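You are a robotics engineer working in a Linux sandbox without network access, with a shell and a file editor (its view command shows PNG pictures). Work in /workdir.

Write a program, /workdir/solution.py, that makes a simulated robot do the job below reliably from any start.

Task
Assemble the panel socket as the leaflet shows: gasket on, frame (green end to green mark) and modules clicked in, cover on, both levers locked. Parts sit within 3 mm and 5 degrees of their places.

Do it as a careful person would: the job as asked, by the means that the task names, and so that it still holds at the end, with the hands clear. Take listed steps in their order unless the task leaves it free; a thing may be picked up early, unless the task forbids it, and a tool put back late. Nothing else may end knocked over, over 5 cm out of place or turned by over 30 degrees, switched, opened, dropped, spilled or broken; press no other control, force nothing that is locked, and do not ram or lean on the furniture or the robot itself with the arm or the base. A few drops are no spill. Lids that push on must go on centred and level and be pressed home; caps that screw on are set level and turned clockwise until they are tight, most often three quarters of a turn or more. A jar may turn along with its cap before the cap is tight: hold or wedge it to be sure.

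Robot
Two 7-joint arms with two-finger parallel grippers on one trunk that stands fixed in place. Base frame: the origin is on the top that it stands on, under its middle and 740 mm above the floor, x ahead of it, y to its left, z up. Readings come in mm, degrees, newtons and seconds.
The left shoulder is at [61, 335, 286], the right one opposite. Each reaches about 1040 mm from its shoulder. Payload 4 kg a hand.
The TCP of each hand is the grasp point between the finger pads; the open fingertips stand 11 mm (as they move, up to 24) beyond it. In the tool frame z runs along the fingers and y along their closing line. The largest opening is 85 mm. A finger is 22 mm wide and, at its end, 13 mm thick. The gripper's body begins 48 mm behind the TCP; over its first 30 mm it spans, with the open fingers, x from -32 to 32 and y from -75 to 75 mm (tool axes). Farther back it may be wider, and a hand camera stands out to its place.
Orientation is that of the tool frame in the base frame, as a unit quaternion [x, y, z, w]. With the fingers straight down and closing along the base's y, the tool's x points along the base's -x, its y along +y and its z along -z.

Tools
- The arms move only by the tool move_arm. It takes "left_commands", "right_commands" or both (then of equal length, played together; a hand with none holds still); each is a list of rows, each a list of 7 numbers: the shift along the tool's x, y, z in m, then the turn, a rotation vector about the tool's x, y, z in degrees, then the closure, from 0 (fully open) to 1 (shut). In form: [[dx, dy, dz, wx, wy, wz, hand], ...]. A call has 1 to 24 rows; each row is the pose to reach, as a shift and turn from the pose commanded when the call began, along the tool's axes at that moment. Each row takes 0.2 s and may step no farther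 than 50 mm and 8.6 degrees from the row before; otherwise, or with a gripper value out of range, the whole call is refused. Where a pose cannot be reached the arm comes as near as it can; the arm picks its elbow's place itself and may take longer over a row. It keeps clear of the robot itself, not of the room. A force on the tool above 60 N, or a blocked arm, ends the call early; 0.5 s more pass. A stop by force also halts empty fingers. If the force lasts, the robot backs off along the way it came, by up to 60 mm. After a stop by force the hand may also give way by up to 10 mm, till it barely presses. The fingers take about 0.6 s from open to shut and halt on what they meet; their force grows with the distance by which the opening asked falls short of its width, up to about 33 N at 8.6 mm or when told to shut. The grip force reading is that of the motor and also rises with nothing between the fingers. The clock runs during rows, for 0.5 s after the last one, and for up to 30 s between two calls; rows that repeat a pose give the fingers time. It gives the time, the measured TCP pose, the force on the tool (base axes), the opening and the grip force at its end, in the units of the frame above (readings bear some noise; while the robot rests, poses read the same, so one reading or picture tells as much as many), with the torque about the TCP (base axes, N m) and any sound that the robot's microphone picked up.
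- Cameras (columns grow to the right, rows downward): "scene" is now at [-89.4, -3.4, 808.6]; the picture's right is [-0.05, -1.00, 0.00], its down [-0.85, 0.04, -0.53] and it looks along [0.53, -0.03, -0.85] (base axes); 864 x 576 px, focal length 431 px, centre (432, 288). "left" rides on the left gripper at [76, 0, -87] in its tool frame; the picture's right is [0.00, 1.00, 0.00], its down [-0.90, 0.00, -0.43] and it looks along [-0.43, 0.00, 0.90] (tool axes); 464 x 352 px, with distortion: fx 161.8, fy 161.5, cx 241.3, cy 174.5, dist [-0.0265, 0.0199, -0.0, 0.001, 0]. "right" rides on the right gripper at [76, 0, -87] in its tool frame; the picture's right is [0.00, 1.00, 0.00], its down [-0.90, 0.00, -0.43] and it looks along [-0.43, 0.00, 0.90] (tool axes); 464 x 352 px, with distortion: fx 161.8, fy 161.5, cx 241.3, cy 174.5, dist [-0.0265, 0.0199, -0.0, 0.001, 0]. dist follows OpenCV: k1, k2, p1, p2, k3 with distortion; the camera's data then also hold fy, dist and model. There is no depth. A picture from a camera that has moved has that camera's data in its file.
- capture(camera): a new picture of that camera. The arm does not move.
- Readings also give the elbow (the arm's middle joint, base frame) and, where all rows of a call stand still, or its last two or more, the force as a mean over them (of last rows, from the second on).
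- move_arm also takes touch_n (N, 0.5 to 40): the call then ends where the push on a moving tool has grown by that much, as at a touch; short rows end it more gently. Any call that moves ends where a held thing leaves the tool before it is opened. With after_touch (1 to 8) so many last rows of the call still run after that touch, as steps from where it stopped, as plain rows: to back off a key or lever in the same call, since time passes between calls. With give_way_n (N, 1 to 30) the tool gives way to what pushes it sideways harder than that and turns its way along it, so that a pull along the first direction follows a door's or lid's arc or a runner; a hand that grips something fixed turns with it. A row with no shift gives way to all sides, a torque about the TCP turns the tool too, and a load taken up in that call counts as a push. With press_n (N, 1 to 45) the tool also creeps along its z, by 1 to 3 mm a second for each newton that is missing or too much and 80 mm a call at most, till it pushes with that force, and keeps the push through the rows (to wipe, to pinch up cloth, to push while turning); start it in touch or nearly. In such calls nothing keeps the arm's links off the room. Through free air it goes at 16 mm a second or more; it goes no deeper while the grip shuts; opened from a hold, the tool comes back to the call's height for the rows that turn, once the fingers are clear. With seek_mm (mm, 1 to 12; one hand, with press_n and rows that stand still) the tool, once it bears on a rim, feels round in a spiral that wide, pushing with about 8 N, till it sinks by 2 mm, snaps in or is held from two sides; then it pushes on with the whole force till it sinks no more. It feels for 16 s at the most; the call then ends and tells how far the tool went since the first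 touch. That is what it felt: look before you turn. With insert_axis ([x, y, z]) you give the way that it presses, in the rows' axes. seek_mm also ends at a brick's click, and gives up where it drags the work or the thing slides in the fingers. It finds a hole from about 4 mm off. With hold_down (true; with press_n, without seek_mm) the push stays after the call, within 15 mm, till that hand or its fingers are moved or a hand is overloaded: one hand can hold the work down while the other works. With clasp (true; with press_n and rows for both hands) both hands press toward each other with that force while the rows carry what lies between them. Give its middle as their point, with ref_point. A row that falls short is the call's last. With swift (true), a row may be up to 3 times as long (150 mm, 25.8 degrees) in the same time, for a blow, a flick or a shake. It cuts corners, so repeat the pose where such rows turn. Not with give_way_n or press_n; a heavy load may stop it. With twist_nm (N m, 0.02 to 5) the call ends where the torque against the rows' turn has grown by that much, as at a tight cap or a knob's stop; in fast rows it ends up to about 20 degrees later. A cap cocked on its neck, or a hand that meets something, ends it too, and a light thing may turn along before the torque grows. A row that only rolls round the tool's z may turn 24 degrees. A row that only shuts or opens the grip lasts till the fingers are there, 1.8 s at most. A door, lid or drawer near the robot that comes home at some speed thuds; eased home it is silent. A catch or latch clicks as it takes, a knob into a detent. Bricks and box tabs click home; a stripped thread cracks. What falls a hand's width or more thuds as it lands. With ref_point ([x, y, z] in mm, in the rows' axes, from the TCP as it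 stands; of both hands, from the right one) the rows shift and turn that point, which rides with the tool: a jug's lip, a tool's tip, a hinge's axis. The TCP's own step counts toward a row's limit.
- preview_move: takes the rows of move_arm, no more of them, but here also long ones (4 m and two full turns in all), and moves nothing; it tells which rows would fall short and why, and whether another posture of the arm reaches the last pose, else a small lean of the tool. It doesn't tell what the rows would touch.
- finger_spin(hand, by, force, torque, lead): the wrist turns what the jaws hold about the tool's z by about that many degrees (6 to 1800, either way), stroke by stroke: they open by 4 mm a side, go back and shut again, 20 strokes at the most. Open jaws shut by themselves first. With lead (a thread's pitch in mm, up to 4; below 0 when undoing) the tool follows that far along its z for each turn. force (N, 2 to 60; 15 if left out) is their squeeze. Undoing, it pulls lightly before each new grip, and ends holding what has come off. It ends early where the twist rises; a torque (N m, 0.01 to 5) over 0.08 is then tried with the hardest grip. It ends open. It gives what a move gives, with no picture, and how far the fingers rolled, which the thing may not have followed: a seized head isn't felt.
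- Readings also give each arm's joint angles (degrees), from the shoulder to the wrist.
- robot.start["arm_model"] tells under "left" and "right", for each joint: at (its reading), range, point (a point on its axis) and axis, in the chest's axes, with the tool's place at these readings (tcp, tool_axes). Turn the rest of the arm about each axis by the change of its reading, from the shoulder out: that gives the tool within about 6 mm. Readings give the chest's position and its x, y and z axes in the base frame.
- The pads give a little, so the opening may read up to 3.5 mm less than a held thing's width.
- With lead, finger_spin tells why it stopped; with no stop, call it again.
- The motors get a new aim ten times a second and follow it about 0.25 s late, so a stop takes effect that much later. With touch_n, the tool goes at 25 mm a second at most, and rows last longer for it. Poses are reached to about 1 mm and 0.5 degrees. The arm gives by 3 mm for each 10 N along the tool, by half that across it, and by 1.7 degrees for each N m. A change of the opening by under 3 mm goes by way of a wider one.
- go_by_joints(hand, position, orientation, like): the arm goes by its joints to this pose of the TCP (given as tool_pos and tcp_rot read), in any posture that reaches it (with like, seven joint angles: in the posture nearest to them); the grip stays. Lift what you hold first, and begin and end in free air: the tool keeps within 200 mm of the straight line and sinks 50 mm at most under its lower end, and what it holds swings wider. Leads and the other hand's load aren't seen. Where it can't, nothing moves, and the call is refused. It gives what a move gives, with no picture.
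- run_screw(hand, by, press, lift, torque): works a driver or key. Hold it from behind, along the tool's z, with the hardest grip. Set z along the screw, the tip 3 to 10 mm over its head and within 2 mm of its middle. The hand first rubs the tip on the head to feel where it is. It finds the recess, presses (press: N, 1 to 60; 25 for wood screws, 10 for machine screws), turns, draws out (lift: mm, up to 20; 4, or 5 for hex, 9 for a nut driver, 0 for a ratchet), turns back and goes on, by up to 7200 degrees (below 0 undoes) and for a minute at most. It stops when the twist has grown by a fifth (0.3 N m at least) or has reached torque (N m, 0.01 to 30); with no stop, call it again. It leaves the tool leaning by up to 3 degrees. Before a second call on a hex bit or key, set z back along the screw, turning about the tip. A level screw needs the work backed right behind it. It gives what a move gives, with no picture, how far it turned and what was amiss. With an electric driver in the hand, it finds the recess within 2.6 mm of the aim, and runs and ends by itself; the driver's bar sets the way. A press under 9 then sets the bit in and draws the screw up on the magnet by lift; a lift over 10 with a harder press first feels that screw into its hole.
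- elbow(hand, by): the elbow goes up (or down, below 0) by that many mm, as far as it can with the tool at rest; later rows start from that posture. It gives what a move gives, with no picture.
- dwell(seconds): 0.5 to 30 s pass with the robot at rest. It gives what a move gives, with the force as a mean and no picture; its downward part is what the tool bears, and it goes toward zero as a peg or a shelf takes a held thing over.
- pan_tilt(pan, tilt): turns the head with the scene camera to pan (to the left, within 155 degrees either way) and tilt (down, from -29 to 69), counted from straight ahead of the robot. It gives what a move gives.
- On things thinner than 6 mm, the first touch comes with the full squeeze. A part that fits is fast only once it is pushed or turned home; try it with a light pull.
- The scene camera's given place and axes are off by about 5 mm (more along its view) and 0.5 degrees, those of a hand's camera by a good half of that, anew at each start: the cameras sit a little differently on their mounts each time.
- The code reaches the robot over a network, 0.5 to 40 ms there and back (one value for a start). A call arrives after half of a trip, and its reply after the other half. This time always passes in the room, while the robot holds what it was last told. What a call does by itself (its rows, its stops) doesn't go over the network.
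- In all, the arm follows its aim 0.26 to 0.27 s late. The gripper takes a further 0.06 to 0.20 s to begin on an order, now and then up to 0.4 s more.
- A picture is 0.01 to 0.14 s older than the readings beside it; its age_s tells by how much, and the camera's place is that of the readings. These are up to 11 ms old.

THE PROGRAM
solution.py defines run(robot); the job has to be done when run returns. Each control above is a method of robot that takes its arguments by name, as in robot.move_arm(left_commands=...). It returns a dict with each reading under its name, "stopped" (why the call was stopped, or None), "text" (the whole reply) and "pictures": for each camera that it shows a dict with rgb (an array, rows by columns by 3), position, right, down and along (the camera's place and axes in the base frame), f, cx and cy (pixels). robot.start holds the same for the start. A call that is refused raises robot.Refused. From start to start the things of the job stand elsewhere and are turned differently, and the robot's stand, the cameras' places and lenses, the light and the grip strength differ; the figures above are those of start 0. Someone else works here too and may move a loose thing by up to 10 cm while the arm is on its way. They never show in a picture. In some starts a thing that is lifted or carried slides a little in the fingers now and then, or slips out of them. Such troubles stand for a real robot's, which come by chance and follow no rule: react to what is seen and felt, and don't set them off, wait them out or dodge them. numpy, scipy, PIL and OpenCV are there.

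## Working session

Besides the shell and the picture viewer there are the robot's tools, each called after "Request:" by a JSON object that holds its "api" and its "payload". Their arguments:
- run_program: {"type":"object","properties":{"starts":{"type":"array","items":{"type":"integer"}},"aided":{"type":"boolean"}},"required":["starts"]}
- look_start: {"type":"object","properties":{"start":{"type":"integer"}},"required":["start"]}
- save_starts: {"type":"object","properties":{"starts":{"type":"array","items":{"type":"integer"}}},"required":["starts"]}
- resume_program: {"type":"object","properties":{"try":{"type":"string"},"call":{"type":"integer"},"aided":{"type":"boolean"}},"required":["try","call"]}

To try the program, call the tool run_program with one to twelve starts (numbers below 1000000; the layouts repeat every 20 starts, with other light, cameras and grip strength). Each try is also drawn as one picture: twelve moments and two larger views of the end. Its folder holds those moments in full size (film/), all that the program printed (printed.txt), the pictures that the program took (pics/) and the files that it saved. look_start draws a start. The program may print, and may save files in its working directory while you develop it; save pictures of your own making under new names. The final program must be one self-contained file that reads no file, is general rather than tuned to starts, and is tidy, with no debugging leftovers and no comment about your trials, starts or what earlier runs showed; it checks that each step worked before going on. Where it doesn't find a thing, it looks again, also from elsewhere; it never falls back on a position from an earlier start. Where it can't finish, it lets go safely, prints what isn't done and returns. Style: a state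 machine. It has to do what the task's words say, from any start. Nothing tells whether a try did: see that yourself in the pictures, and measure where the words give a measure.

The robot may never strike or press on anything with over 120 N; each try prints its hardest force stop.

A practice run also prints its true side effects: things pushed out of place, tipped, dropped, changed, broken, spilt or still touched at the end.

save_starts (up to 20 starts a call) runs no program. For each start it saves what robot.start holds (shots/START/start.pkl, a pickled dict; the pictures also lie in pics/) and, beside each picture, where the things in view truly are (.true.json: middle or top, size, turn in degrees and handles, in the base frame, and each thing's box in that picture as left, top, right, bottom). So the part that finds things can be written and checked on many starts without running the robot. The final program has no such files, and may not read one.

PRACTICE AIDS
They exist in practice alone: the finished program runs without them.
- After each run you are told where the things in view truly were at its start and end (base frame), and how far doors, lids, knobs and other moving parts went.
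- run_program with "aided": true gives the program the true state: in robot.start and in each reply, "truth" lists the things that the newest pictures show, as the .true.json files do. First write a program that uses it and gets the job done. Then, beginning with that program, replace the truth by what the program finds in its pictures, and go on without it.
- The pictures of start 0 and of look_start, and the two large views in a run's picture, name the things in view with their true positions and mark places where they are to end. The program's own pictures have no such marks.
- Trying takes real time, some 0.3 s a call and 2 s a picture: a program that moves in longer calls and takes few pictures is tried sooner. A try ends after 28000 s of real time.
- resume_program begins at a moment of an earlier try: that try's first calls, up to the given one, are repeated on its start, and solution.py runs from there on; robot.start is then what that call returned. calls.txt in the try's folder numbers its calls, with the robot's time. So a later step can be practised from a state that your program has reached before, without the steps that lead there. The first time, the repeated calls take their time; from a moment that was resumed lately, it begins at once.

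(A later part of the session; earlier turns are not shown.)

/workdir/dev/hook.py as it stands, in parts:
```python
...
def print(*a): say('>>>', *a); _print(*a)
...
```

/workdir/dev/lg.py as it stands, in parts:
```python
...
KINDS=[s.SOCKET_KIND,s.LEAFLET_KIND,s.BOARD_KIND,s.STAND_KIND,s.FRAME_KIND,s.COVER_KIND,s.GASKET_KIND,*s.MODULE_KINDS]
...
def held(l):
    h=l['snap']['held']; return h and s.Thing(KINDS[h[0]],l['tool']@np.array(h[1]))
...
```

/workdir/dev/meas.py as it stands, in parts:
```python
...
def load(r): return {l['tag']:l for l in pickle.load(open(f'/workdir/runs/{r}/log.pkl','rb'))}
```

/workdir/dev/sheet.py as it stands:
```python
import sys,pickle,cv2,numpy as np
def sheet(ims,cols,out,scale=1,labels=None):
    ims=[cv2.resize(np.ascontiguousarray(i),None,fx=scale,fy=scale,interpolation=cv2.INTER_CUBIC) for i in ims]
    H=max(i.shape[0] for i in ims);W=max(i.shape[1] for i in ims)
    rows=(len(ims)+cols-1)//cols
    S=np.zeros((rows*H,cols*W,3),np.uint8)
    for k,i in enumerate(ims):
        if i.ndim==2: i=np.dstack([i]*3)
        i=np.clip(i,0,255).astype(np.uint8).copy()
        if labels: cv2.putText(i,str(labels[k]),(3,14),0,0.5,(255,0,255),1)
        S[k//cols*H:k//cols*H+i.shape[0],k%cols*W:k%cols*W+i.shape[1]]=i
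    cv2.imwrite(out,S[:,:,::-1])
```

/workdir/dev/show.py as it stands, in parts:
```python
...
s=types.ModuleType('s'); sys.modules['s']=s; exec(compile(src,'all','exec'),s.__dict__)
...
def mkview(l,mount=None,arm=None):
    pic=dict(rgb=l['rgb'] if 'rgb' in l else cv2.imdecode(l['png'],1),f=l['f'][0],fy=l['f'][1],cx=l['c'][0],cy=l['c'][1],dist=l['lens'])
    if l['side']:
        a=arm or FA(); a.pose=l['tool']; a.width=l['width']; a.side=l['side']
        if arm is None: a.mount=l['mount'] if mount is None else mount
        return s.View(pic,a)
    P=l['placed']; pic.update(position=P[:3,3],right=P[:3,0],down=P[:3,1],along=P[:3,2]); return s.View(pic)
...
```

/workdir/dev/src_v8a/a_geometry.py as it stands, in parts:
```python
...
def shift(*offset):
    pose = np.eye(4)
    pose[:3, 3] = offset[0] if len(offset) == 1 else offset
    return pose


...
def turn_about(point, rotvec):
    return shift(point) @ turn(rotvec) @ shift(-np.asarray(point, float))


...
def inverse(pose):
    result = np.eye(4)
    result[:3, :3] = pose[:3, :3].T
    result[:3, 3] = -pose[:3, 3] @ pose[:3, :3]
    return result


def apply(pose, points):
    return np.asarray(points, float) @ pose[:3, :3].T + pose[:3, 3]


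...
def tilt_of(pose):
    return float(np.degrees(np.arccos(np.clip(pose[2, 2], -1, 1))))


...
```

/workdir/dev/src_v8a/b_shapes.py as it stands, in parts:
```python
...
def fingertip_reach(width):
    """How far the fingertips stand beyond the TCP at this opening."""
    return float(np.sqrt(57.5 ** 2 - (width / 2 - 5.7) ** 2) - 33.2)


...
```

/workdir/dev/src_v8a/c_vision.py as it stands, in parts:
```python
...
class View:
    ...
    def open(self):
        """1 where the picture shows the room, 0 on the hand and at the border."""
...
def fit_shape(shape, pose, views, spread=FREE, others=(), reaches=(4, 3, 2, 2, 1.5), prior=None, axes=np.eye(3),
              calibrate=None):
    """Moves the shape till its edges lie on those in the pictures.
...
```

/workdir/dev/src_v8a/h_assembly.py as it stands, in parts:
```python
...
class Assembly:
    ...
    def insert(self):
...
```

View /workdir/runs/029_start110/film.png

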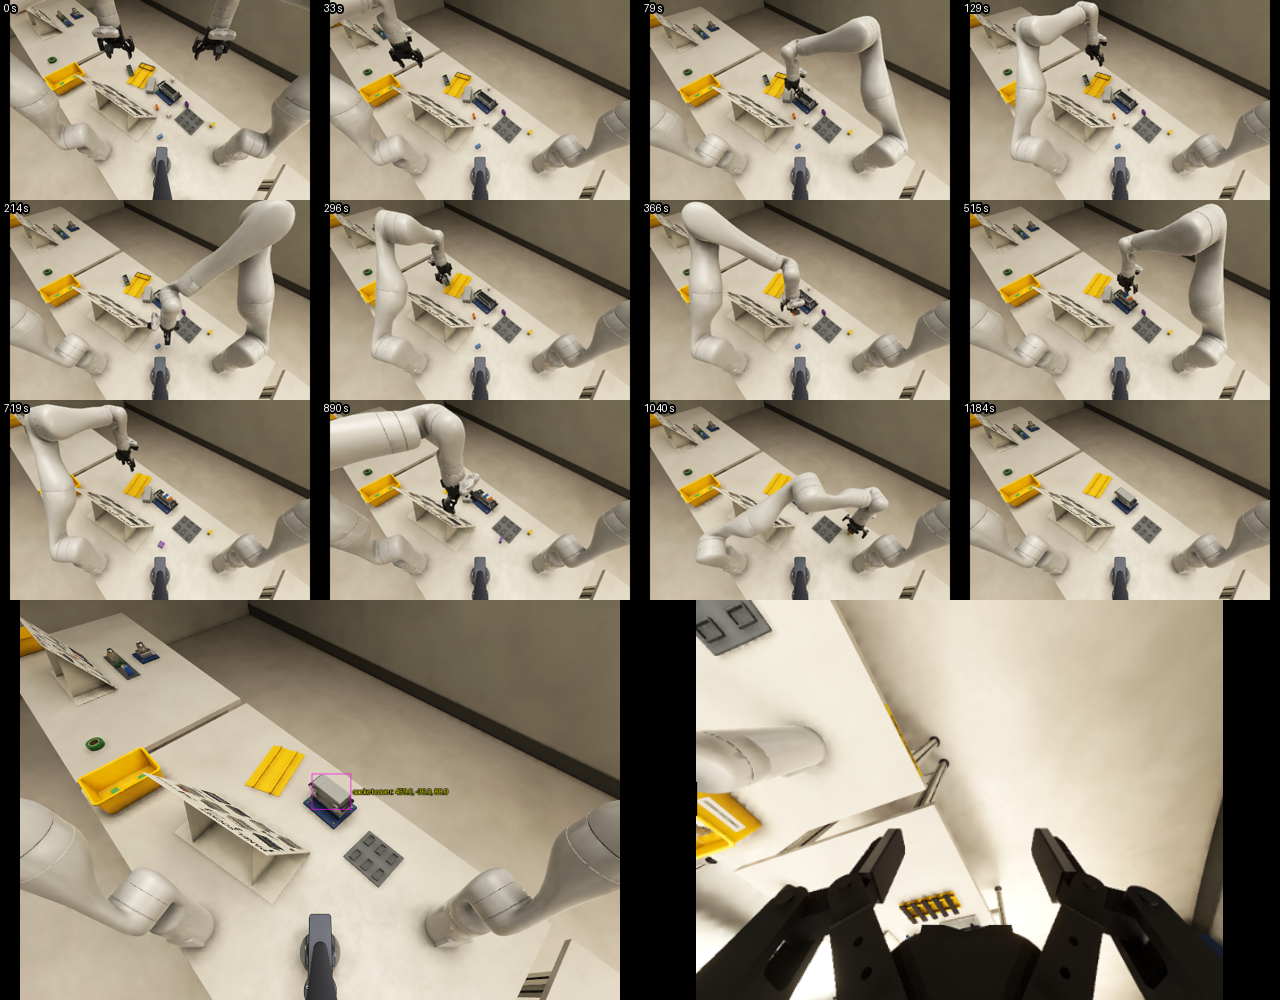

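```bash
cd /workdir; ls runs/029_start110 runs/029_start110/film; ls runs/029_start110/pics | tail -12; cat runs/029_start110/printed.txt; tail -5 runs/029_start110/calls.txt | cut -c1-250
```

```text
runs/029_start110:
calls.txt
film
film.png
pics
printed.txt
solution.py

runs/029_start110/film:
00_0s.png
01_33s.png
02_79s.png
03_129s.png
04_214s.png
05_296s.png
06_366s.png
07_515s.png
08_719s.png
09_890s.png
10_1040s.png
11_1184s.png
711_left.json
711_left.png
716_left.json
716_left.png
734_left.json
734_left.png
738_left.json
738_left.png
749_left.json
749_left.png
761_left.json
761_left.png
insert: the right arm was stopped on its way
search: the purple module isn't found
set_down: the left arm was stopped on its way
The socket is assembled.
708 1172.6 s preview_move
709 1178.2 s move_arm
710 1179.4 s move_arm
711 1180.4 s move_arm
712 1183.7 s go_by_joints
```

```bash
cd /workdir; cat runs/029_start110/pics/711_left.json; echo; cat > dev/ver.py <<'EOF'
"""montage: for each run, top views of the socket rectified from the last pictures in which it shows without cover"""
import sys, glob, json, os, re, numpy as np, cv2
def proj(d, P):
    L = (P - d['position']) @ np.array([d['right'], d['down'], d['along']]).T
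    x, y = L[..., 0] / L[..., 2], L[..., 1] / L[..., 2]
    k1, k2, p1, p2, k3 = d.get('dist', [0] * 5); r2 = x * x + y * y; s = 1 + r2 * (k1 + r2 * k2)
    return np.stack([x * s * d['f'] + d['cx'], y * s * d.get('fy', d['f']) + d['cy']], -1), L[..., 2]
rows = []
for arg in sys.argv[2:]:
    run, x, y, yaw = arg.split(':'); c = np.array([float(x), float(y), 98.]); a = np.radians(float(yaw))
    u, v = np.meshgrid(np.linspace(-100, 100, 260), np.linspace(65, -65, 170))
    P = c + u[..., None] * [np.cos(a), np.sin(a), 0] + v[..., None] * [-np.sin(a), np.cos(a), 0]
    tiles = []
    for f in sorted(glob.glob(f'runs/{run}/pics/*.json'), key=lambda f: -int(os.path.basename(f).split('_')[0])):
        d = json.load(open(f)); d = d.get('camera_data', d)
        if 'scene' in f or 'position' not in d: continue
        px, z = proj(d, P); img = cv2.imread(f[:-4] + 'png')
        core = px[60:110, 60:200]
        if z.min() < 30 or z.mean() > 330 or core.min() < 0 or core[..., 0].max() > 464 or core[..., 1].max() > 352: continue
        t = cv2.remap(img, px.astype(np.float32), None, cv2.INTER_CUBIC)
        hsv = cv2.cvtColor(t[60:110, 60:200], cv2.COLOR_BGR2HSV)
        col = (hsv[..., 1] > 90).mean()
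        if tiles and col < 0.2: continue
        cv2.putText(t, run[4:] + ' ' + os.path.basename(f)[:3], (2, 12), 0, .45, (0, 0, 255)); tiles.append(t)
        if len(tiles) == 5: break
    tiles += [np.zeros_like(tiles[0])] * (5 - len(tiles)); rows.append(np.hstack(tiles))
cv2.imwrite(sys.argv[1], np.vstack(rows))
EOF
python3 dev/ver.py /tmp/v.png 029_start55:530:-35:135 029_start56:530:-35:135 029_start110:460:-35:45 029_start103:460:35:135 029_start109:460:35:135
```

```text
{"position": [622.4, 81.9, 176.0], "right": [-0.0745, -0.9972, 0.0035], "down": [-0.8983, 0.0686, 0.434], "along": [-0.4331, 0.0291, -0.9009], "f": 161.8, "cx": 241.3, "cy": 174.5, "fy": 161.5, "dist": [-0.0265, 0.0199, -0.0, 0.001, 0], "model": "radial", "age_s": 0.028}
```

View /tmp/v.png

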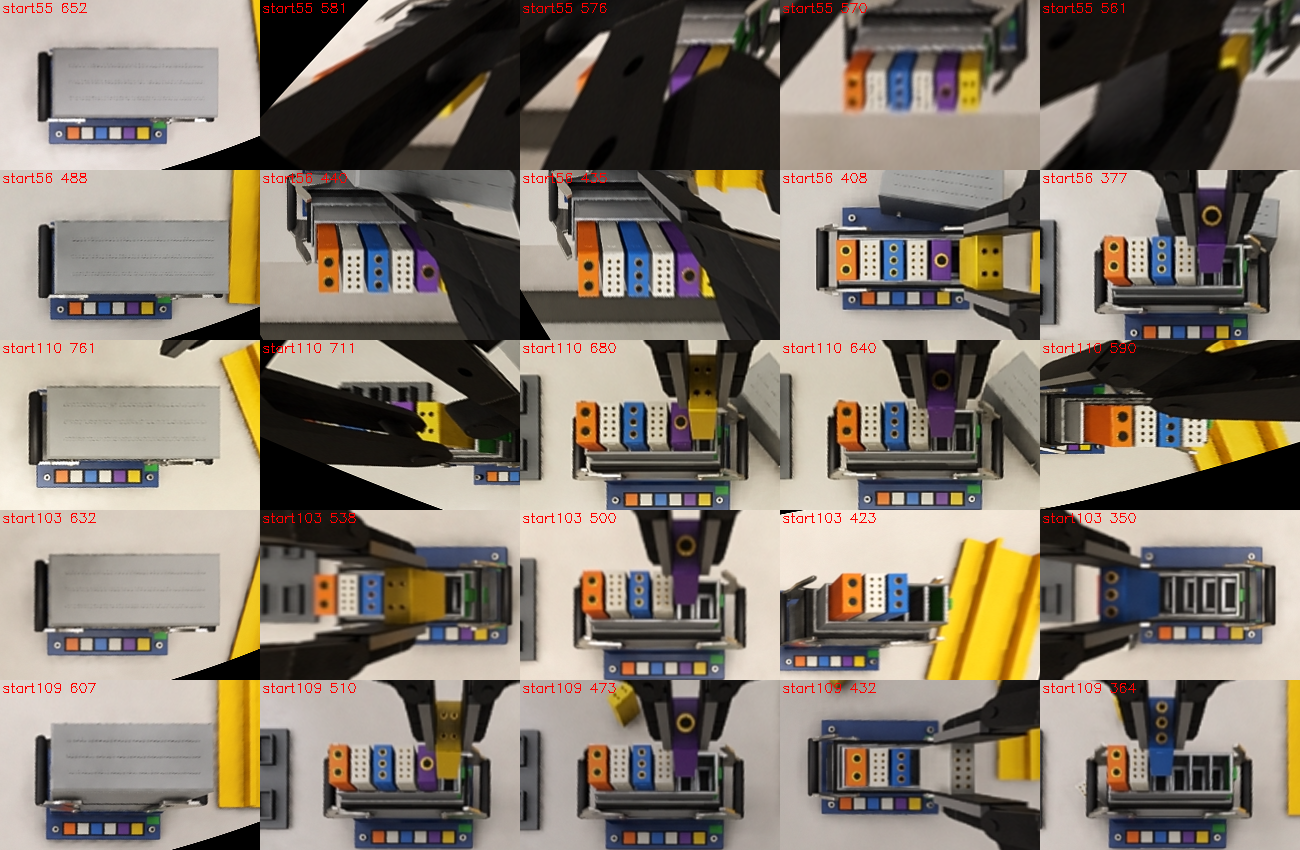

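```bash
cd /workdir; ls dev; cat dev/lg.py; cat dev/ed.py; ls runs/*/log.pkl | wc -l; du -sh runs; df -h /workdir | tail -1; grep -h "in hand" runs/02[78]_*/dev.txt | awk '{print}' | grep -v "sup0.[789]" | head -60
```

```text
ba.py
bench.py
both.sh
build.sh
c1.py
cal.pkl
cal0.py
cal1.py
dbg.py
drop.py
e1.py
e2.py
e3.py
e4.py
ed.py
hook.py
j1.py
lg.py
lib0.py
m2.py
mc.py
meas.py
off.py
ov.py
ov0.png
ov1.png
ov2.png
ov3.png
ov4.png
p1.py
res.py
resume.py
sheet.py
show.py
src_v5a
src_v6a
src_v7a
src_v7b
src_v7c
src_v8a
t1.py
t10.py
t2.py
t3.py
t4.py
t5.py
t6.py
t7.py
t8.py
t9.py
tab.py
table.py
truth.py
u1.py
u10.py
u11.py
u12.py
u13.py
u14.py
u15.py
u16.py
u17.py
u18.py
u2.py
u3.py
u4.py
u5.py
u6.py
u7.py
u8.py
u9.py
v.png
v2.png
v3.png
ver.py
w1.py
w2.py
w3.py
w4.py
w5.py
w6.py
x1.py
x2.py
x3.py
x4.py
x5.py
y1.py
y2.py
y3.py
y4.py
y5.py
y6.py
import sys; sys.path.insert(0,'/workdir/dev')
from t3 import *
KINDS=[s.SOCKET_KIND,s.LEAFLET_KIND,s.BOARD_KIND,s.STAND_KIND,s.FRAME_KIND,s.COVER_KIND,s.GASKET_KIND,*s.MODULE_KINDS]
def logs(run):
    L=load(run); last={l['side']:l['mount'] for l in L}
    for l in L: l['view']=mkview(l,last[l['side']] if l['tag'] in('calibrate','locate') else None)
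    lf=[l['truth'] for l in L if any(t['name']=='leaflet' for t in l['truth'])][0]
    for l in L:
        T=l['snap']['things']
        if len(T)>1:
            if run.startswith('021'): T[1]=(1,leaflet(lf).tolist(),.5,False)
            if l['side'] and hasattr(s,'LEAFLET_SHEET'): l['view'].ignore(s.apply(np.array(T[1][1]),s.LEAFLET_SHEET))
    return L
def things(l): return [s.Thing(KINDS[k],np.array(p),r,f) for k,p,r,f in l['snap']['things']]
def held(l):
    h=l['snap']['held']; return h and s.Thing(KINDS[h[0]],l['tool']@np.array(h[1]))
def at(L,a,b=None): return [l for l in L if a<=l['calls']<=(b or a)]
def crop(v,p,r):
    c=v.project(np.array(p,float)).astype(int); H,W=v.rgb.shape[:2]; c=np.clip(c,r,[W-r,H-r]); return (c[0]-r,c[1]-r,c[0]+r,c[1]+r)
def fmt(T): return f"{T[:3,3].round(1)} r{s.rotvec_between(np.eye(4),T).round(1)}"
import types
def cell_from(l,st):
    start=pickle.load(open(f'/workdir/shots/{st%20}/start.pkl','rb')); c=s.Cell(types.SimpleNamespace(start=start)); d=l['snap']
    c.things=things(l); c.floor=d['floor']; c.arm=c.arms[d['arm']]
    for a,(aim,mount,op) in zip(c.arms,d['arms']): a.aim,a.mount,a.opening,a.width=np.array(aim),np.array(mount),op,op; a.pose=a.aim
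    return c
def sub(p,a,b,new):
    t=open(p).read(); i=t.index(a); j=t.index(b,i); open(p,'w').write(t[:i]+new+t[j:])
def rep(p,a,b):
    t=open(p).read(); assert t.count(a)==1,(a,t.count(a)); open(p,'w').write(t.replace(a,b))
B,C,D,A,F,G,H,K=['/workdir/src/'+x for x in('b_shapes.py','c_vision.py','d_finding.py','e_arm.py','f_cell.py','g_planning.py','h_assembly.py')]+['/workdir/dev/hook.py']
57
1.8G	runs
/dev/vda        252G  3.3G   78G   5% /
[113 202s]     in hand [0.  0.2 0.4] r[-0.   1.5 -0. ] w52.1 sup0.63/0.63 err[-0.1  0.1 -0.2] tilt1
[146 242s]     in hand [-0.   0.1  0.2] r[0.  0.1 0. ] w36.4 sup0.69/0.69 err[ 1.3 -1.4 -0.1] tilt0
[303 449s]     in hand [-0.4 -0.   0. ] r[ 0.1 -0.2  0. ] w14.3 sup0.66/0.66 err[ 1.  -0.5  0. ] tilt1
[351 527s]     in hand [0.7 0.1 0.1] r[-0.  -1.1 -0. ] w30.0 sup0.63/0.63 err[ 0.1 -0.7 -0.3] tilt0
[382 569s]     in hand [0.  0.1 0.1] r[-0.1 -1.   0.1] w30.2 sup0.62/0.62 err[-0.5  0.5 -0.1] tilt0
[218 334s]     in hand [ 0.3 -0.1  0. ] r[-0.   0.5  0. ] w30.0 sup0.66/0.66 err[ 0.4 -0.1  0. ] tilt1
[309 458s]     in hand [ 0.3  0.2 -0.1] r[-0.  2.  0.] w29.9 sup0.60/0.60 err[0.8 0.7 0.1] tilt0
[341 500s]     in hand [-0.4  0.2  0. ] r[-0.   0.4  0. ] w30.0 sup0.69/0.69 err[-0.3 -0.6 -0.5] tilt0
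[373 545s]     in hand [-4.3  0.1  6.2] r[ 0.  -9.1  0. ] w52.1 sup0.41/0.63 err[ 1.  -2.3  6.4] tilt9
[404 603s]     in hand [-0.4  0.1 -0. ] r[0.  0.5 0.1] w51.9 sup0.55/0.55 err[ 0.1 -2.5  4.9] tilt2
[270 436s]     in hand [ 0.2 -0.1  0. ] r[ 0.1  0.2 -0. ] w29.9 sup0.69/0.69 err[ 0.2  0.5 -0.5] tilt1
[438 736s]     in hand [-0.4 -0.2 -0. ] r[-0.   0.1 -0.1] w14.6 sup0.36/0.48 err[-0.3  0.  -3.9] tilt1
[210 326s]     in hand [ 0.3 -0.1 -0. ] r[-0.   0.3  0.1] w30.1 sup0.61/0.61 err[ 0.   0.5 -0.1] tilt1
[344 524s]     in hand [-3.1 -0.   2.9] r[-0.   9.2 -0. ] w30.0 sup0.50/0.75 err[ 2.6 -2.5 -2.9] tilt1
[375 568s]     in hand [-0.3  0.3  0. ] r[-0.1 -0.6  0.1] w30.4 sup0.68/0.68 err[ 0.2  0.4 -0.4] tilt0
[250 390s]     in hand [0.4 0.3 0.1] r[0.  0.1 0.1] w14.2 sup0.69/0.69 err[-1.   0.6 -0.4] tilt1
[381 553s]     in hand [ 0.2 -0.2  0. ] r[ 0.1  0.5 -0.1] w29.9 sup0.62/0.62 err[0.4 0.2 0.3] tilt1
[209 357s]     in hand [0.1 0.  0. ] r[-0.   0.9  0. ] w30.2 sup0.68/0.68 err[-0.2 -1.   0.2] tilt0
[240 404s]     in hand [ 0.2  0.1 -0. ] r[-0.1  0.5  0.1] w30.0 sup0.65/0.65 err[-0.4  0.2 -0.3] tilt1
[205 336s]     in hand [0.4 2.6 0.9] r[-0.2  0.3 -0.2] w52.1 sup0.69/0.69 err[ 3.7  0.1 -0.3] tilt1
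[596 1048s]     in hand [-4.4 -0.   9. ] r[ 0.   0.6 -0. ] w14.6 sup0.20/0.41 err[-6.9 -4.3 -8.5] tilt0
[600 1053s]     in hand [-0. -0. -0.] r[ 0.   0.4 -0. ] w14.6 sup0.58/0.58 err[-6.2 -4.  -9.1] tilt0
[215 331s]     in hand [ 0.2  0.2 -0.4] r[0.  0.1 0. ] w36.8 sup0.69/0.69 err[ 0.5 -0.3 -1.2] tilt1
[299 437s]     in hand [-0.   0.1  0. ] r[ 0.1 -0.1 -0.1] w30.1 sup0.67/0.67 err[0.1 0.7 0. ] tilt1
[328 476s]     in hand [ 1.1 -0.1  0.1] r[ 0.  -1.8 -0. ] w30.1 sup0.68/0.68 err[0.6 0.5 0.9] tilt0
[404 618s]     in hand [0.1 0.  0. ] r[-0.  -0.1  0. ] w30.0 sup0.59/0.59 err[0.  0.5 0.5] tilt90
[438 661s]     in hand [-0.   0.  -0.1] r[-0.   0.9  0.1] w30.0 sup0.67/0.67 err[-0.1  0.1 -0.6] tilt1
[241 394s]     in hand [-0.4  0.2 -0.1] r[-0.1  1.   0.1] w30.5 sup0.60/0.60 err[-0.2  0.3 -0.3] tilt1
[331 481s]     in hand [ 0.3 -0.   0.1] r[-0.2  0.   0.1] w14.7 sup0.62/0.62 err[-0.2  0.3 -0. ] tilt0
[436 633s]     in hand [-0.2 -0.  -0.1] r[-0.   0.1  0. ] w52.1 sup0.69/0.69 err[-0.  -0.4 -1. ] tilt1
[134 232s]     in hand [-0.2 -0.   0.4] r[ 0.  -0.4  0. ] w51.8 sup0.68/0.68 err[-0.5  0.8  0.1] tilt0
[213 331s]     in hand [1.2 0.5 0.1] r[-0.1 -0.5  0.1] w14.7 sup0.65/0.65 err[ 1.1 -0.2 -0.4] tilt1
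[240 374s]     in hand [-0.7  0.  -0.1] r[-0.1 -0.5  0. ] w30.1 sup0.67/0.67 err[ 0.  -0.2 -0. ] tilt0
[345 529s]     in hand [ 0.5 -0.  -0. ] r[ 0.   0.7 -0. ] w15.0 sup0.65/0.65 err[-0.9 -0.7 -0.1] tilt0
[411 618s]     in hand [ 0.4 -1.   0.2] r[-0.2 -0.1 -0.4] w52.0 sup0.56/0.56 err[-1.4  0.8  4.2] tilt0
[415 624s]     in hand [ 0.8 -0.4  0. ] r[-0.   1.3 -0. ] w52.0 sup0.58/0.58 err[2.1 0.4 3.9] tilt0
[428 646s]     in hand [ 0.  -0.2  0. ] r[0.  1.2 0.2] w52.0 sup0.54/0.54 err[1.6 0.2 3.6] tilt0
[440 675s]     in hand [-0.7  1.2  3. ] r[0.2 1.1 0.6] w52.0 sup0.48/0.70 err[ 0.1  0.1 -0.4] tilt3
[402 646s]     in hand [-0.2  0.1  0.1] r[-0.1 -1.3  0. ] w29.9 sup0.69/0.69 
[518 794s]     in hand [ 0.  -0.2  0. ] r[ 0.   0.3 -0. ] w30.1 sup0.58/0.58 
[587 891s]     in hand [ 0.1 -0.1  6.2] r[-0.   0.6 -0.1] w51.9 sup0.47/0.83 
[286 429s]     in hand [0.1 1.5 0.3] r[0.3 0.6 0.4] w36.4 sup0.68/0.68 err[-0.3 -1.3 -0.2] tilt4
[378 568s]     in hand [-1.8  1.4 -0.1] r[-0.1  0.4  0.4] w14.2 sup0.62/0.62 err[ 3.7  2.1 -2.2] tilt0
[725 1208s]     in hand [ 1.  -0.1 -0. ] r[-0.  -0.3 -0. ] w14.2 sup0.67/0.67 err[1.1 0.1 0.6] tilt5
[759 1258s]     in hand [ 0.7 -2.2  0. ] r[-0.2 -0.2 -0.4] w14.2 sup0.68/0.68 err[0.5 3.5 0.5] tilt0
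[843 1393s]     in hand [-1.   1.1 -0.1] r[-0.   1.2  0.3] w14.9 sup0.49/0.49 err[-3.1 -2.  -0.2] tilt13
[848 1399s]     in hand [-0.1 -0.  -0. ] r[-0.1  0.7  0.1] w14.9 sup0.51/0.51 err[-3.7  2.5 -0.7] tilt1
[883 1450s]     in hand [-4.1  1.3  6.1] r[0.  0.2 0.1] w29.8 sup0.48/0.74 err[ 3.6  5.9 -6. ] tilt0
[899 1482s]     in hand [-0.4 -0.1  0. ] r[ 0.  -0.6  0. ] w29.8 sup0.53/0.53 err[  4.1   6.9 -11.3] tilt5
[907 1509s]     in hand [-0.2 -0.   0. ] r[ 0.1 -0.3  0. ] w29.8 sup0.55/0.55 err[  4.6   6.  -11.5] tilt6
[937 1558s]     in hand [0.4 0.  0. ] r[-0.  -0.8  0. ] w29.9 sup0.51/0.51 err[-0.7 -0.9  2.2] tilt0
[119 202s]     in hand [-0.1  0.   5.8] r[-0. -0. -0.] w52.1 sup0.47/0.88 err[ 0.  -0.7 -1.4] tilt0
```

```bash
cd /workdir; sed -n 1,200p dev/t3.py | head -60; cat > dev/z1.py <<'EOF'
import sys,glob,os; sys.path.insert(0,'/workdir/dev')
from lg import *
out=[]
for f in sorted(glob.glob('/workdir/runs/02[2-9]*/log.pkl')+glob.glob('/workdir/runs/03*/log.pkl')):
    run=f.split('/')[-2]
    L=pickle.load(open(f,'rb')); first=None
    for i,l in enumerate(L):
        h=l['snap']['held']
        if not h: first=None; continue
        if not l['truth']: continue
        k=KINDS[h[0]]; 
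        if l['tag']=='grasp' or first is None: first=np.array(h[1])
        m=s.apply(l['tool']@first,k.shape.middle); w=k.name.split()[0]
        c=[t for t in l['truth'] if w in t['name']]
        if not c: continue
        t=min(c,key=lambda t:np.linalg.norm(m-t['centre'])); d=np.array(t['centre'])-m
        if np.linalg.norm(d)>30: continue
        out.append(dict(run=run,l=l,first=first,true=np.array(t['centre']),tilt=t.get('tilt'),kind=h[0]))
        if np.linalg.norm(d)>2.5: print(run,l['calls'],l['tag'],k.name,'true-nominal base',d.round(1),'tool',(d@l['tool'][:3,:3]).round(1),'lean',round(180-s.tilt_of(l['tool'])),'tilt',t.get('tilt'),'w',l['width'])
pickle.dump(out,open('/tmp/held.pkl','wb')); print(len(out))
EOF
export OMP_NUM_THREADS=1; python3 dev/z1.py
```

```text
import sys,time; sys.path.insert(0,'dev')
from show import *
np.set_printoptions(suppress=True,precision=1,linewidth=200)
KN={'gasket':s.GASKET_KIND,'socket cover':s.COVER_KIND,'module frame':s.FRAME_KIND,'module stand':s.STAND_KIND,'ribbed parts board':s.BOARD_KIND}
def kind_of(n): return KN.get(n) or {k.colour:k for k in s.MODULE_KINDS}.get(n.split()[0] if n.endswith('module') else '')
def err(th,T):
    c=[t for t in T if kind_of(t['name']) is th.kind]
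    if not c: return 'n/a'
    t=min(c,key=lambda t:np.linalg.norm(th.middle-t['centre']))
    d=th.middle-t['centre']
    if np.linalg.norm(d)>25: return f'FALSE{th.middle.round(0)}'
    tl=s.tilt_of(th.pose); tl=min(tl,180-tl)
    return f"d{np.linalg.norm(d[:2]):.1f},z{d[2]:.0f},y{(s.yaw_of(th.pose)-t['yaw']+90)%180-90:.0f},t{tl-t['tilt']:.0f}"
def leaflet(T):
    lf=[t for t in T if t['name']=='leaflet'][0]
    return s.flat(*lf['centre'][:2],0,lf['yaw'])@s.shift(0,-95,4.3)@s.turn(60*s.X)
RB=s.Body(np.array([s.box(100,100,(0,100)),s.box((-130,110),70,(100,170)),s.box((-150,30),90,(100,700)),s.box((10,110),(280,380),(0,340)),s.box((10,110),(-280,-380),(0,340))]),np.eye(4))
if __name__=='__main__':
  names=sys.argv[1].split(',')
  for st in (list(map(int,sys.argv[2].split(','))) if len(sys.argv)>2 else dataset()):
    L,S,T=loadset(st)
    V=[l['view'] for l in L if l['tag']=='survey']
    O=[RB,s.Body(s.SOCKET.solids,S),s.Body(s.LEAFLET.solids,leaflet(T))]
    for k in [*list(KN.values())[::-1],*s.MODULE_KINDS]:
        t0=time.time(); F=s.find(k,V,O,s.apply(S,[0,60,0]),480,8 if k.colour=='white' else 4)
        O+=[f.body for f in F[:2 if k.colour=='white' else 1] if f.rating>.3]
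        if any(n in k.name for n in names): print(st,k.name,f'{time.time()-t0:.1f}s',' | '.join(f'{f.rating:.2f} {err(f,T)}' for f in F[:3 if k.colour=='white' else 2]))
026_start26 423 grasp orange module true-nominal base [-0.8  1.2  2.5] tool [-0.   0.  -2.9] lean 30 tilt 180 w 14.3
026_start26 427 set_down orange module true-nominal base [ 1.2 -2.3  1.4] tool [-0.1 -0.3 -3. ] lean 60 tilt 89 w 14.3
026_start27 176 set_down frame true-nominal base [ 0.7 -1.6 -4.1] tool [-1.8  0.1  4.1] lean 0 tilt 0 w 36.7
027_start46 373 grasp cover true-nominal base [ -1.1  -1.1 -13.1] tool [-2.8 -0.1 12.8] lean 9 tilt 9 w 52.1
027_start46 377 insert cover true-nominal base [ -0.1  -0.7 -13.2] tool [-2.4 -0.5 13. ] lean 9 tilt 8 w 52.1
027_start46 389 insert cover true-nominal base [  1.5  -1.7 -12.1] tool [-4.1 -0.4 11.6] lean 9 tilt 0 w 52.1
027_start46 404 set_down cover true-nominal base [  2.   -1.7 -11.8] tool [-4.4  0.4 11.3] lean 9 tilt 2 w 51.9
027_start49 194 insert frame true-nominal base [-1.8  1.9 -0.1] tool [-2.5 -0.1  0.7] lean 15 tilt 0 w 36.6
027_start49 438 grasp white module true-nominal base [ 0.2 -0.3  3.6] tool [ 2.9  0.1 -2. ] lean 60 tilt 1 w 14.6
028_start42 158 grasp gasket true-nominal base [-2.6  1.5 -0.4] tool [ 3.  -0.4  0.3] lean 0 tilt 0 w 52.3
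028_start42 162 insert gasket true-nominal base [-2.3  2.9 -0.6] tool [3.7 0.4 0.6] lean 0 tilt 0 w 52.3
028_start42 168 insert gasket true-nominal base [-2.4  2.5  0. ] tool [3.5 0.  0.1] lean 2 tilt 1 w 52.3
028_start42 183 set_down gasket true-nominal base [-2.7  2.5  0.3] tool [ 3.7 -0.1 -0.2] lean 2 tilt 2 w 52.3
028_start42 205 grasp gasket true-nominal base [-2.2  2.1 -0.5] tool [3.  0.  0.6] lean 0 tilt 1 w 52.1
028_start42 209 insert gasket true-nominal base [-2.3  1.7 -0.7] tool [ 2.8 -0.4  0.8] lean 0 tilt 0 w 52.1
028_start42 220 insert gasket true-nominal base [12.4 17.5 -7.1] tool [ 4.1 21.3  6.3] lean 2 tilt 32 w 6.4
028_start42 596 grasp purple module true-nominal base [ 3.1  2.1 -0.5] tool [ 3.7 -0.2  0.5] lean 0 tilt 0 w 14.6
028_start42 600 set_down purple module true-nominal base [2.5 1.5 0.2] tool [ 2.9  0.3 -0.2] lean 1 tilt 0 w 14.6
028_start43 210 grasp frame true-nominal base [-0.2  1.6  2.1] tool [ 1.7 -0.1 -2. ] lean 7 tilt 8 w 36.8
028_start47 411 grasp cover true-nominal base [ 0.6 -0.1 -4.4] tool [0.2 0.6 4.4] lean 0 tilt 0 w 52.0
028_start47 415 insert cover true-nominal base [-0.3 -0.2 -4.1] tool [-0.   0.4  4.1] lean 0 tilt 0 w 52.0
028_start47 428 insert cover true-nominal base [ 0.4  0.1 -3.9] tool [ 0.3 -0.3  3.9] lean 1 tilt 0 w 52.0
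028_start47 440 set_down cover true-nominal base [ 0.5 -0.1 -2.9] tool [ 0.5 -0.2  2.9] lean 2 tilt 3 w 52.0
028_start50 247 grasp gasket true-nominal base [-1.9 -1.9  0.1] tool [ 2.7  0.1 -0.4] lean 7 tilt 7 w 52.0
028_start50 291 insert frame true-nominal base [-0.3 -0.8 -3.3] tool [ 0.8 -0.3  3.2] lean 1 tilt 1 w 36.4
028_start50 302 insert frame true-nominal base [ 0.5 -0.2 -2.5] tool [-0.1 -0.5  2.5] lean 3 tilt 6 w 36.4
028_start50 378 grasp orange module true-nominal base [-2.4 -0.2  2.3] tool [ 2.3  0.5 -2.3] lean 0 tilt 0 w 14.2
028_start50 382 insert orange module true-nominal base [ 1.9 -1.8  1.7] tool [ 2.6 -0.  -1.7] lean 0 tilt 0 w 14.2
028_start50 419 grasp white module true-nominal base [ 3.2 -0.3  0.1] tool [ 3.2  0.6 -0.1] lean 0 tilt 1 w 15.0
028_start50 424 insert white module true-nominal base [ 2.8 -2.  -0.4] tool [ 3.4 -0.5  0.5] lean 0 tilt 1 w 15.0
028_start50 725 insert blue module true-nominal base [-2.1  1.2 -1.4] tool [-2.7  0.6  0.1] lean 29 tilt 5 w 14.2
028_start50 759 grasp white module true-nominal base [ 1.7 -2.9 -0.5] tool [3.3 0.2 0.5] lean 0 tilt 0 w 14.2
028_start50 764 insert white module true-nominal base [ 2.5 -2.4 -0.4] tool [ 3.5 -0.1  0.4] lean 1 tilt 1 w 14.2
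028_start50 769 insert white module true-nominal base [ 1.5 -2.4 -0.3] tool [2.8 0.6 0.3] lean 1 tilt 1 w 14.2
028_start50 778 set_down white module true-nominal base [ 3.  -0.3  0.5] tool [ 3.   0.3 -0.5] lean 0 tilt 0 w 14.2
028_start50 843 grasp purple module true-nominal base [2.6 0.7 0.5] tool [ 2.4  0.2 -1.1] lean 15 tilt 13 w 14.9
028_start50 848 insert purple module true-nominal base [ 2.1 -2.4  0.9] tool [ 3.2  0.2 -1. ] lean 1 tilt 1 w 14.9
028_start50 883 grasp yellow module true-nominal base [-1.6 -2.1 -0.1] tool [ 2.6 -0.5  0.1] lean 0 tilt 0 w 29.8
028_start50 899 insert yellow module true-nominal base [-1.8 -2.5  5.3] tool [ 2.9 -0.5 -5.4] lean 1 tilt 5 w 29.8
028_start50 907 set_down yellow module true-nominal base [-2.2 -1.6  5.4] tool [ 2.6  0.4 -5.4] lean 0 tilt 6 w 29.8
028_start50 937 grasp yellow module true-nominal base [ 1.1  1.2 -2.2] tool [ 1.6 -0.2  2.2] lean 0 tilt 0 w 29.9
028_start50 974 grasp cover true-nominal base [2.9 0.1 1.8] tool [ 2.9 -0.2 -1.8] lean 0 tilt 0 w 52.6
028_start50 979 insert cover true-nominal base [2.1 2.3 1.3] tool [ 3.1 -0.2 -1.2] lean 1 tilt 0 w 52.6
028_start53 119 insert gasket true-nominal base [-0.2  0.9 -4.7] tool [-0.9 -0.5  4.7] lean 1 tilt 0 w 52.1
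028_start53 153 insert frame true-nominal base [-1.9  1.6  0.3] tool [-2.5  0.2 -0.3] lean 0 tilt 1 w 36.2
436
```

```bash
cd /workdir; cat dev/show.py | head -50; cat > dev/z2.py <<'EOF'
import sys; sys.path.insert(0,'/workdir/dev')
from lg import *
import itertools
H=[h for h in pickle.load(open('/tmp/held.pkl','rb')) if h['run'] not in('028_start42','028_start50')]
rng=np.random.default_rng(0); out=[]
H=H[int(sys.argv[1])::2]
for h in H:
    l=h['l']; v=mkview(l,None); k=KINDS[h['kind']]; tips=s.fingertip_reach(l['width'])*s.Z
    d=h['true']-s.apply(v.tool@h['first'],k.shape.middle)
    for sag in ([0,rng.uniform(3,10)] if np.linalg.norm(d)<2.5 else [0]):
        base=s.inverse(v.tool)@s.shift(0,0,sag)@v.tool@h['first']; R={}
        for slide,g,tilt in itertools.product((0,),(0,-6,-3,3,6,9,12),(0,-8,8)):
            pose=s.shift(0,0,-g)@v.tool@s.shift(slide,0,0)@s.turn_about(tips,tilt*s.Y)@base
            f=s.fit_shape(k.shape,pose,[v],s.IN_HAND,axes=v.tool[:3,:3])
            R[slide,g,tilt]=(f.support,s.apply(f.pose,k.shape.middle)-h['true'],s.tilt_of(f.pose)-h['tilt'])
        out.append(dict(run=h['run'],calls=l['calls'],name=k.name,sag=sag,R=R,e0=s.apply(v.tool@base,k.shape.middle)-h['true'],lean=180-s.tilt_of(v.tool),w=l['width']))
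pickle.dump(out,open(f'/tmp/insp{sys.argv[1]}.pkl','wb'))
EOF
export OMP_NUM_THREADS=1; time (python3 dev/z2.py 0 & python3 dev/z2.py 1; wait)
```

```text
import sys; sys.path.insert(0,'/workdir'); sys.path.insert(0,'/workdir/dev')
import pickle, glob, numpy as np, cv2, types
from sheet import sheet
src=''.join(open(f).read() for f in sorted(glob.glob(__import__('os').environ.get('SRC','/workdir/src')+'/*.py')))
s=types.ModuleType('s'); sys.modules['s']=s; exec(compile(src,'all','exec'),s.__dict__)
open('/tmp/all.py','w').write(src)
class FA:
    pass
ARMS={}
def mkview(l,mount=None,arm=None):
    pic=dict(rgb=l['rgb'] if 'rgb' in l else cv2.imdecode(l['png'],1),f=l['f'][0],fy=l['f'][1],cx=l['c'][0],cy=l['c'][1],dist=l['lens'])
    if l['side']:
        a=arm or FA(); a.pose=l['tool']; a.width=l['width']; a.side=l['side']
        if arm is None: a.mount=l['mount'] if mount is None else mount
        return s.View(pic,a)
    P=l['placed']; pic.update(position=P[:3,3],right=P[:3,0],down=P[:3,1],along=P[:3,2]); return s.View(pic)
def load(run): return pickle.load(open(glob.glob(f'/workdir/runs/{run}/log.pkl')[0],'rb'))
def overlay(v,items,crop=None,S=3,hand=False):
    x0,y0,x1,y1=crop or (0,0,v.rgb.shape[1],v.rgb.shape[0])
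    im=cv2.resize(v.rgb[y0:y1,x0:x1].astype(np.uint8),None,fx=S,fy=S,interpolation=cv2.INTER_CUBIC)
    tr=lambda q:(int(round((q[0]+.5-x0)*S-.5)),int(round((q[1]+.5-y0)*S-.5)))
    for shape,T in items:
        for q in v.edges_of(shape,T,[])[2]: cv2.circle(im,tr(q),1 if S>2 else 0,(255,0,255),-1)
    if hand:
        for b in v.hand.solids:
            c=s.apply(v.tool,s.surface_points(b,2)); 
            h=cv2.convexHull(np.array([tr(q) for q in np.clip(v.project(c),-500,1000)],np.int32)); cv2.polylines(im,[h],True,(0,255,0),1)
    return im
import truth as TR
def dataset():
    out={}
    for f in sorted(glob.glob('/workdir/runs/01[567]_start*/log.pkl')):
        st=int(f.split('start')[1].split('/')[0]); out[st]=f
    return out
def loadset(st):
    L=pickle.load(open(dataset()[st],'rb'))
    for l in L:
        if l['side']: l['mount']=[m for m in L if m['side']==l['side']][-1]['mount'] if [m for m in L if m['side']==l['side']][-1]['tag']!='cal' else l['mount']
        l['view']=mkview(l)
    x,y,a=TR.socket(st)
    return L,s.flat(round(x/35.355)*35.355,round(y/35.355)*35.355,0,a),TR.things(st)
real	1m45.497s
user	3m25.936s
sys	0m0.380s
```

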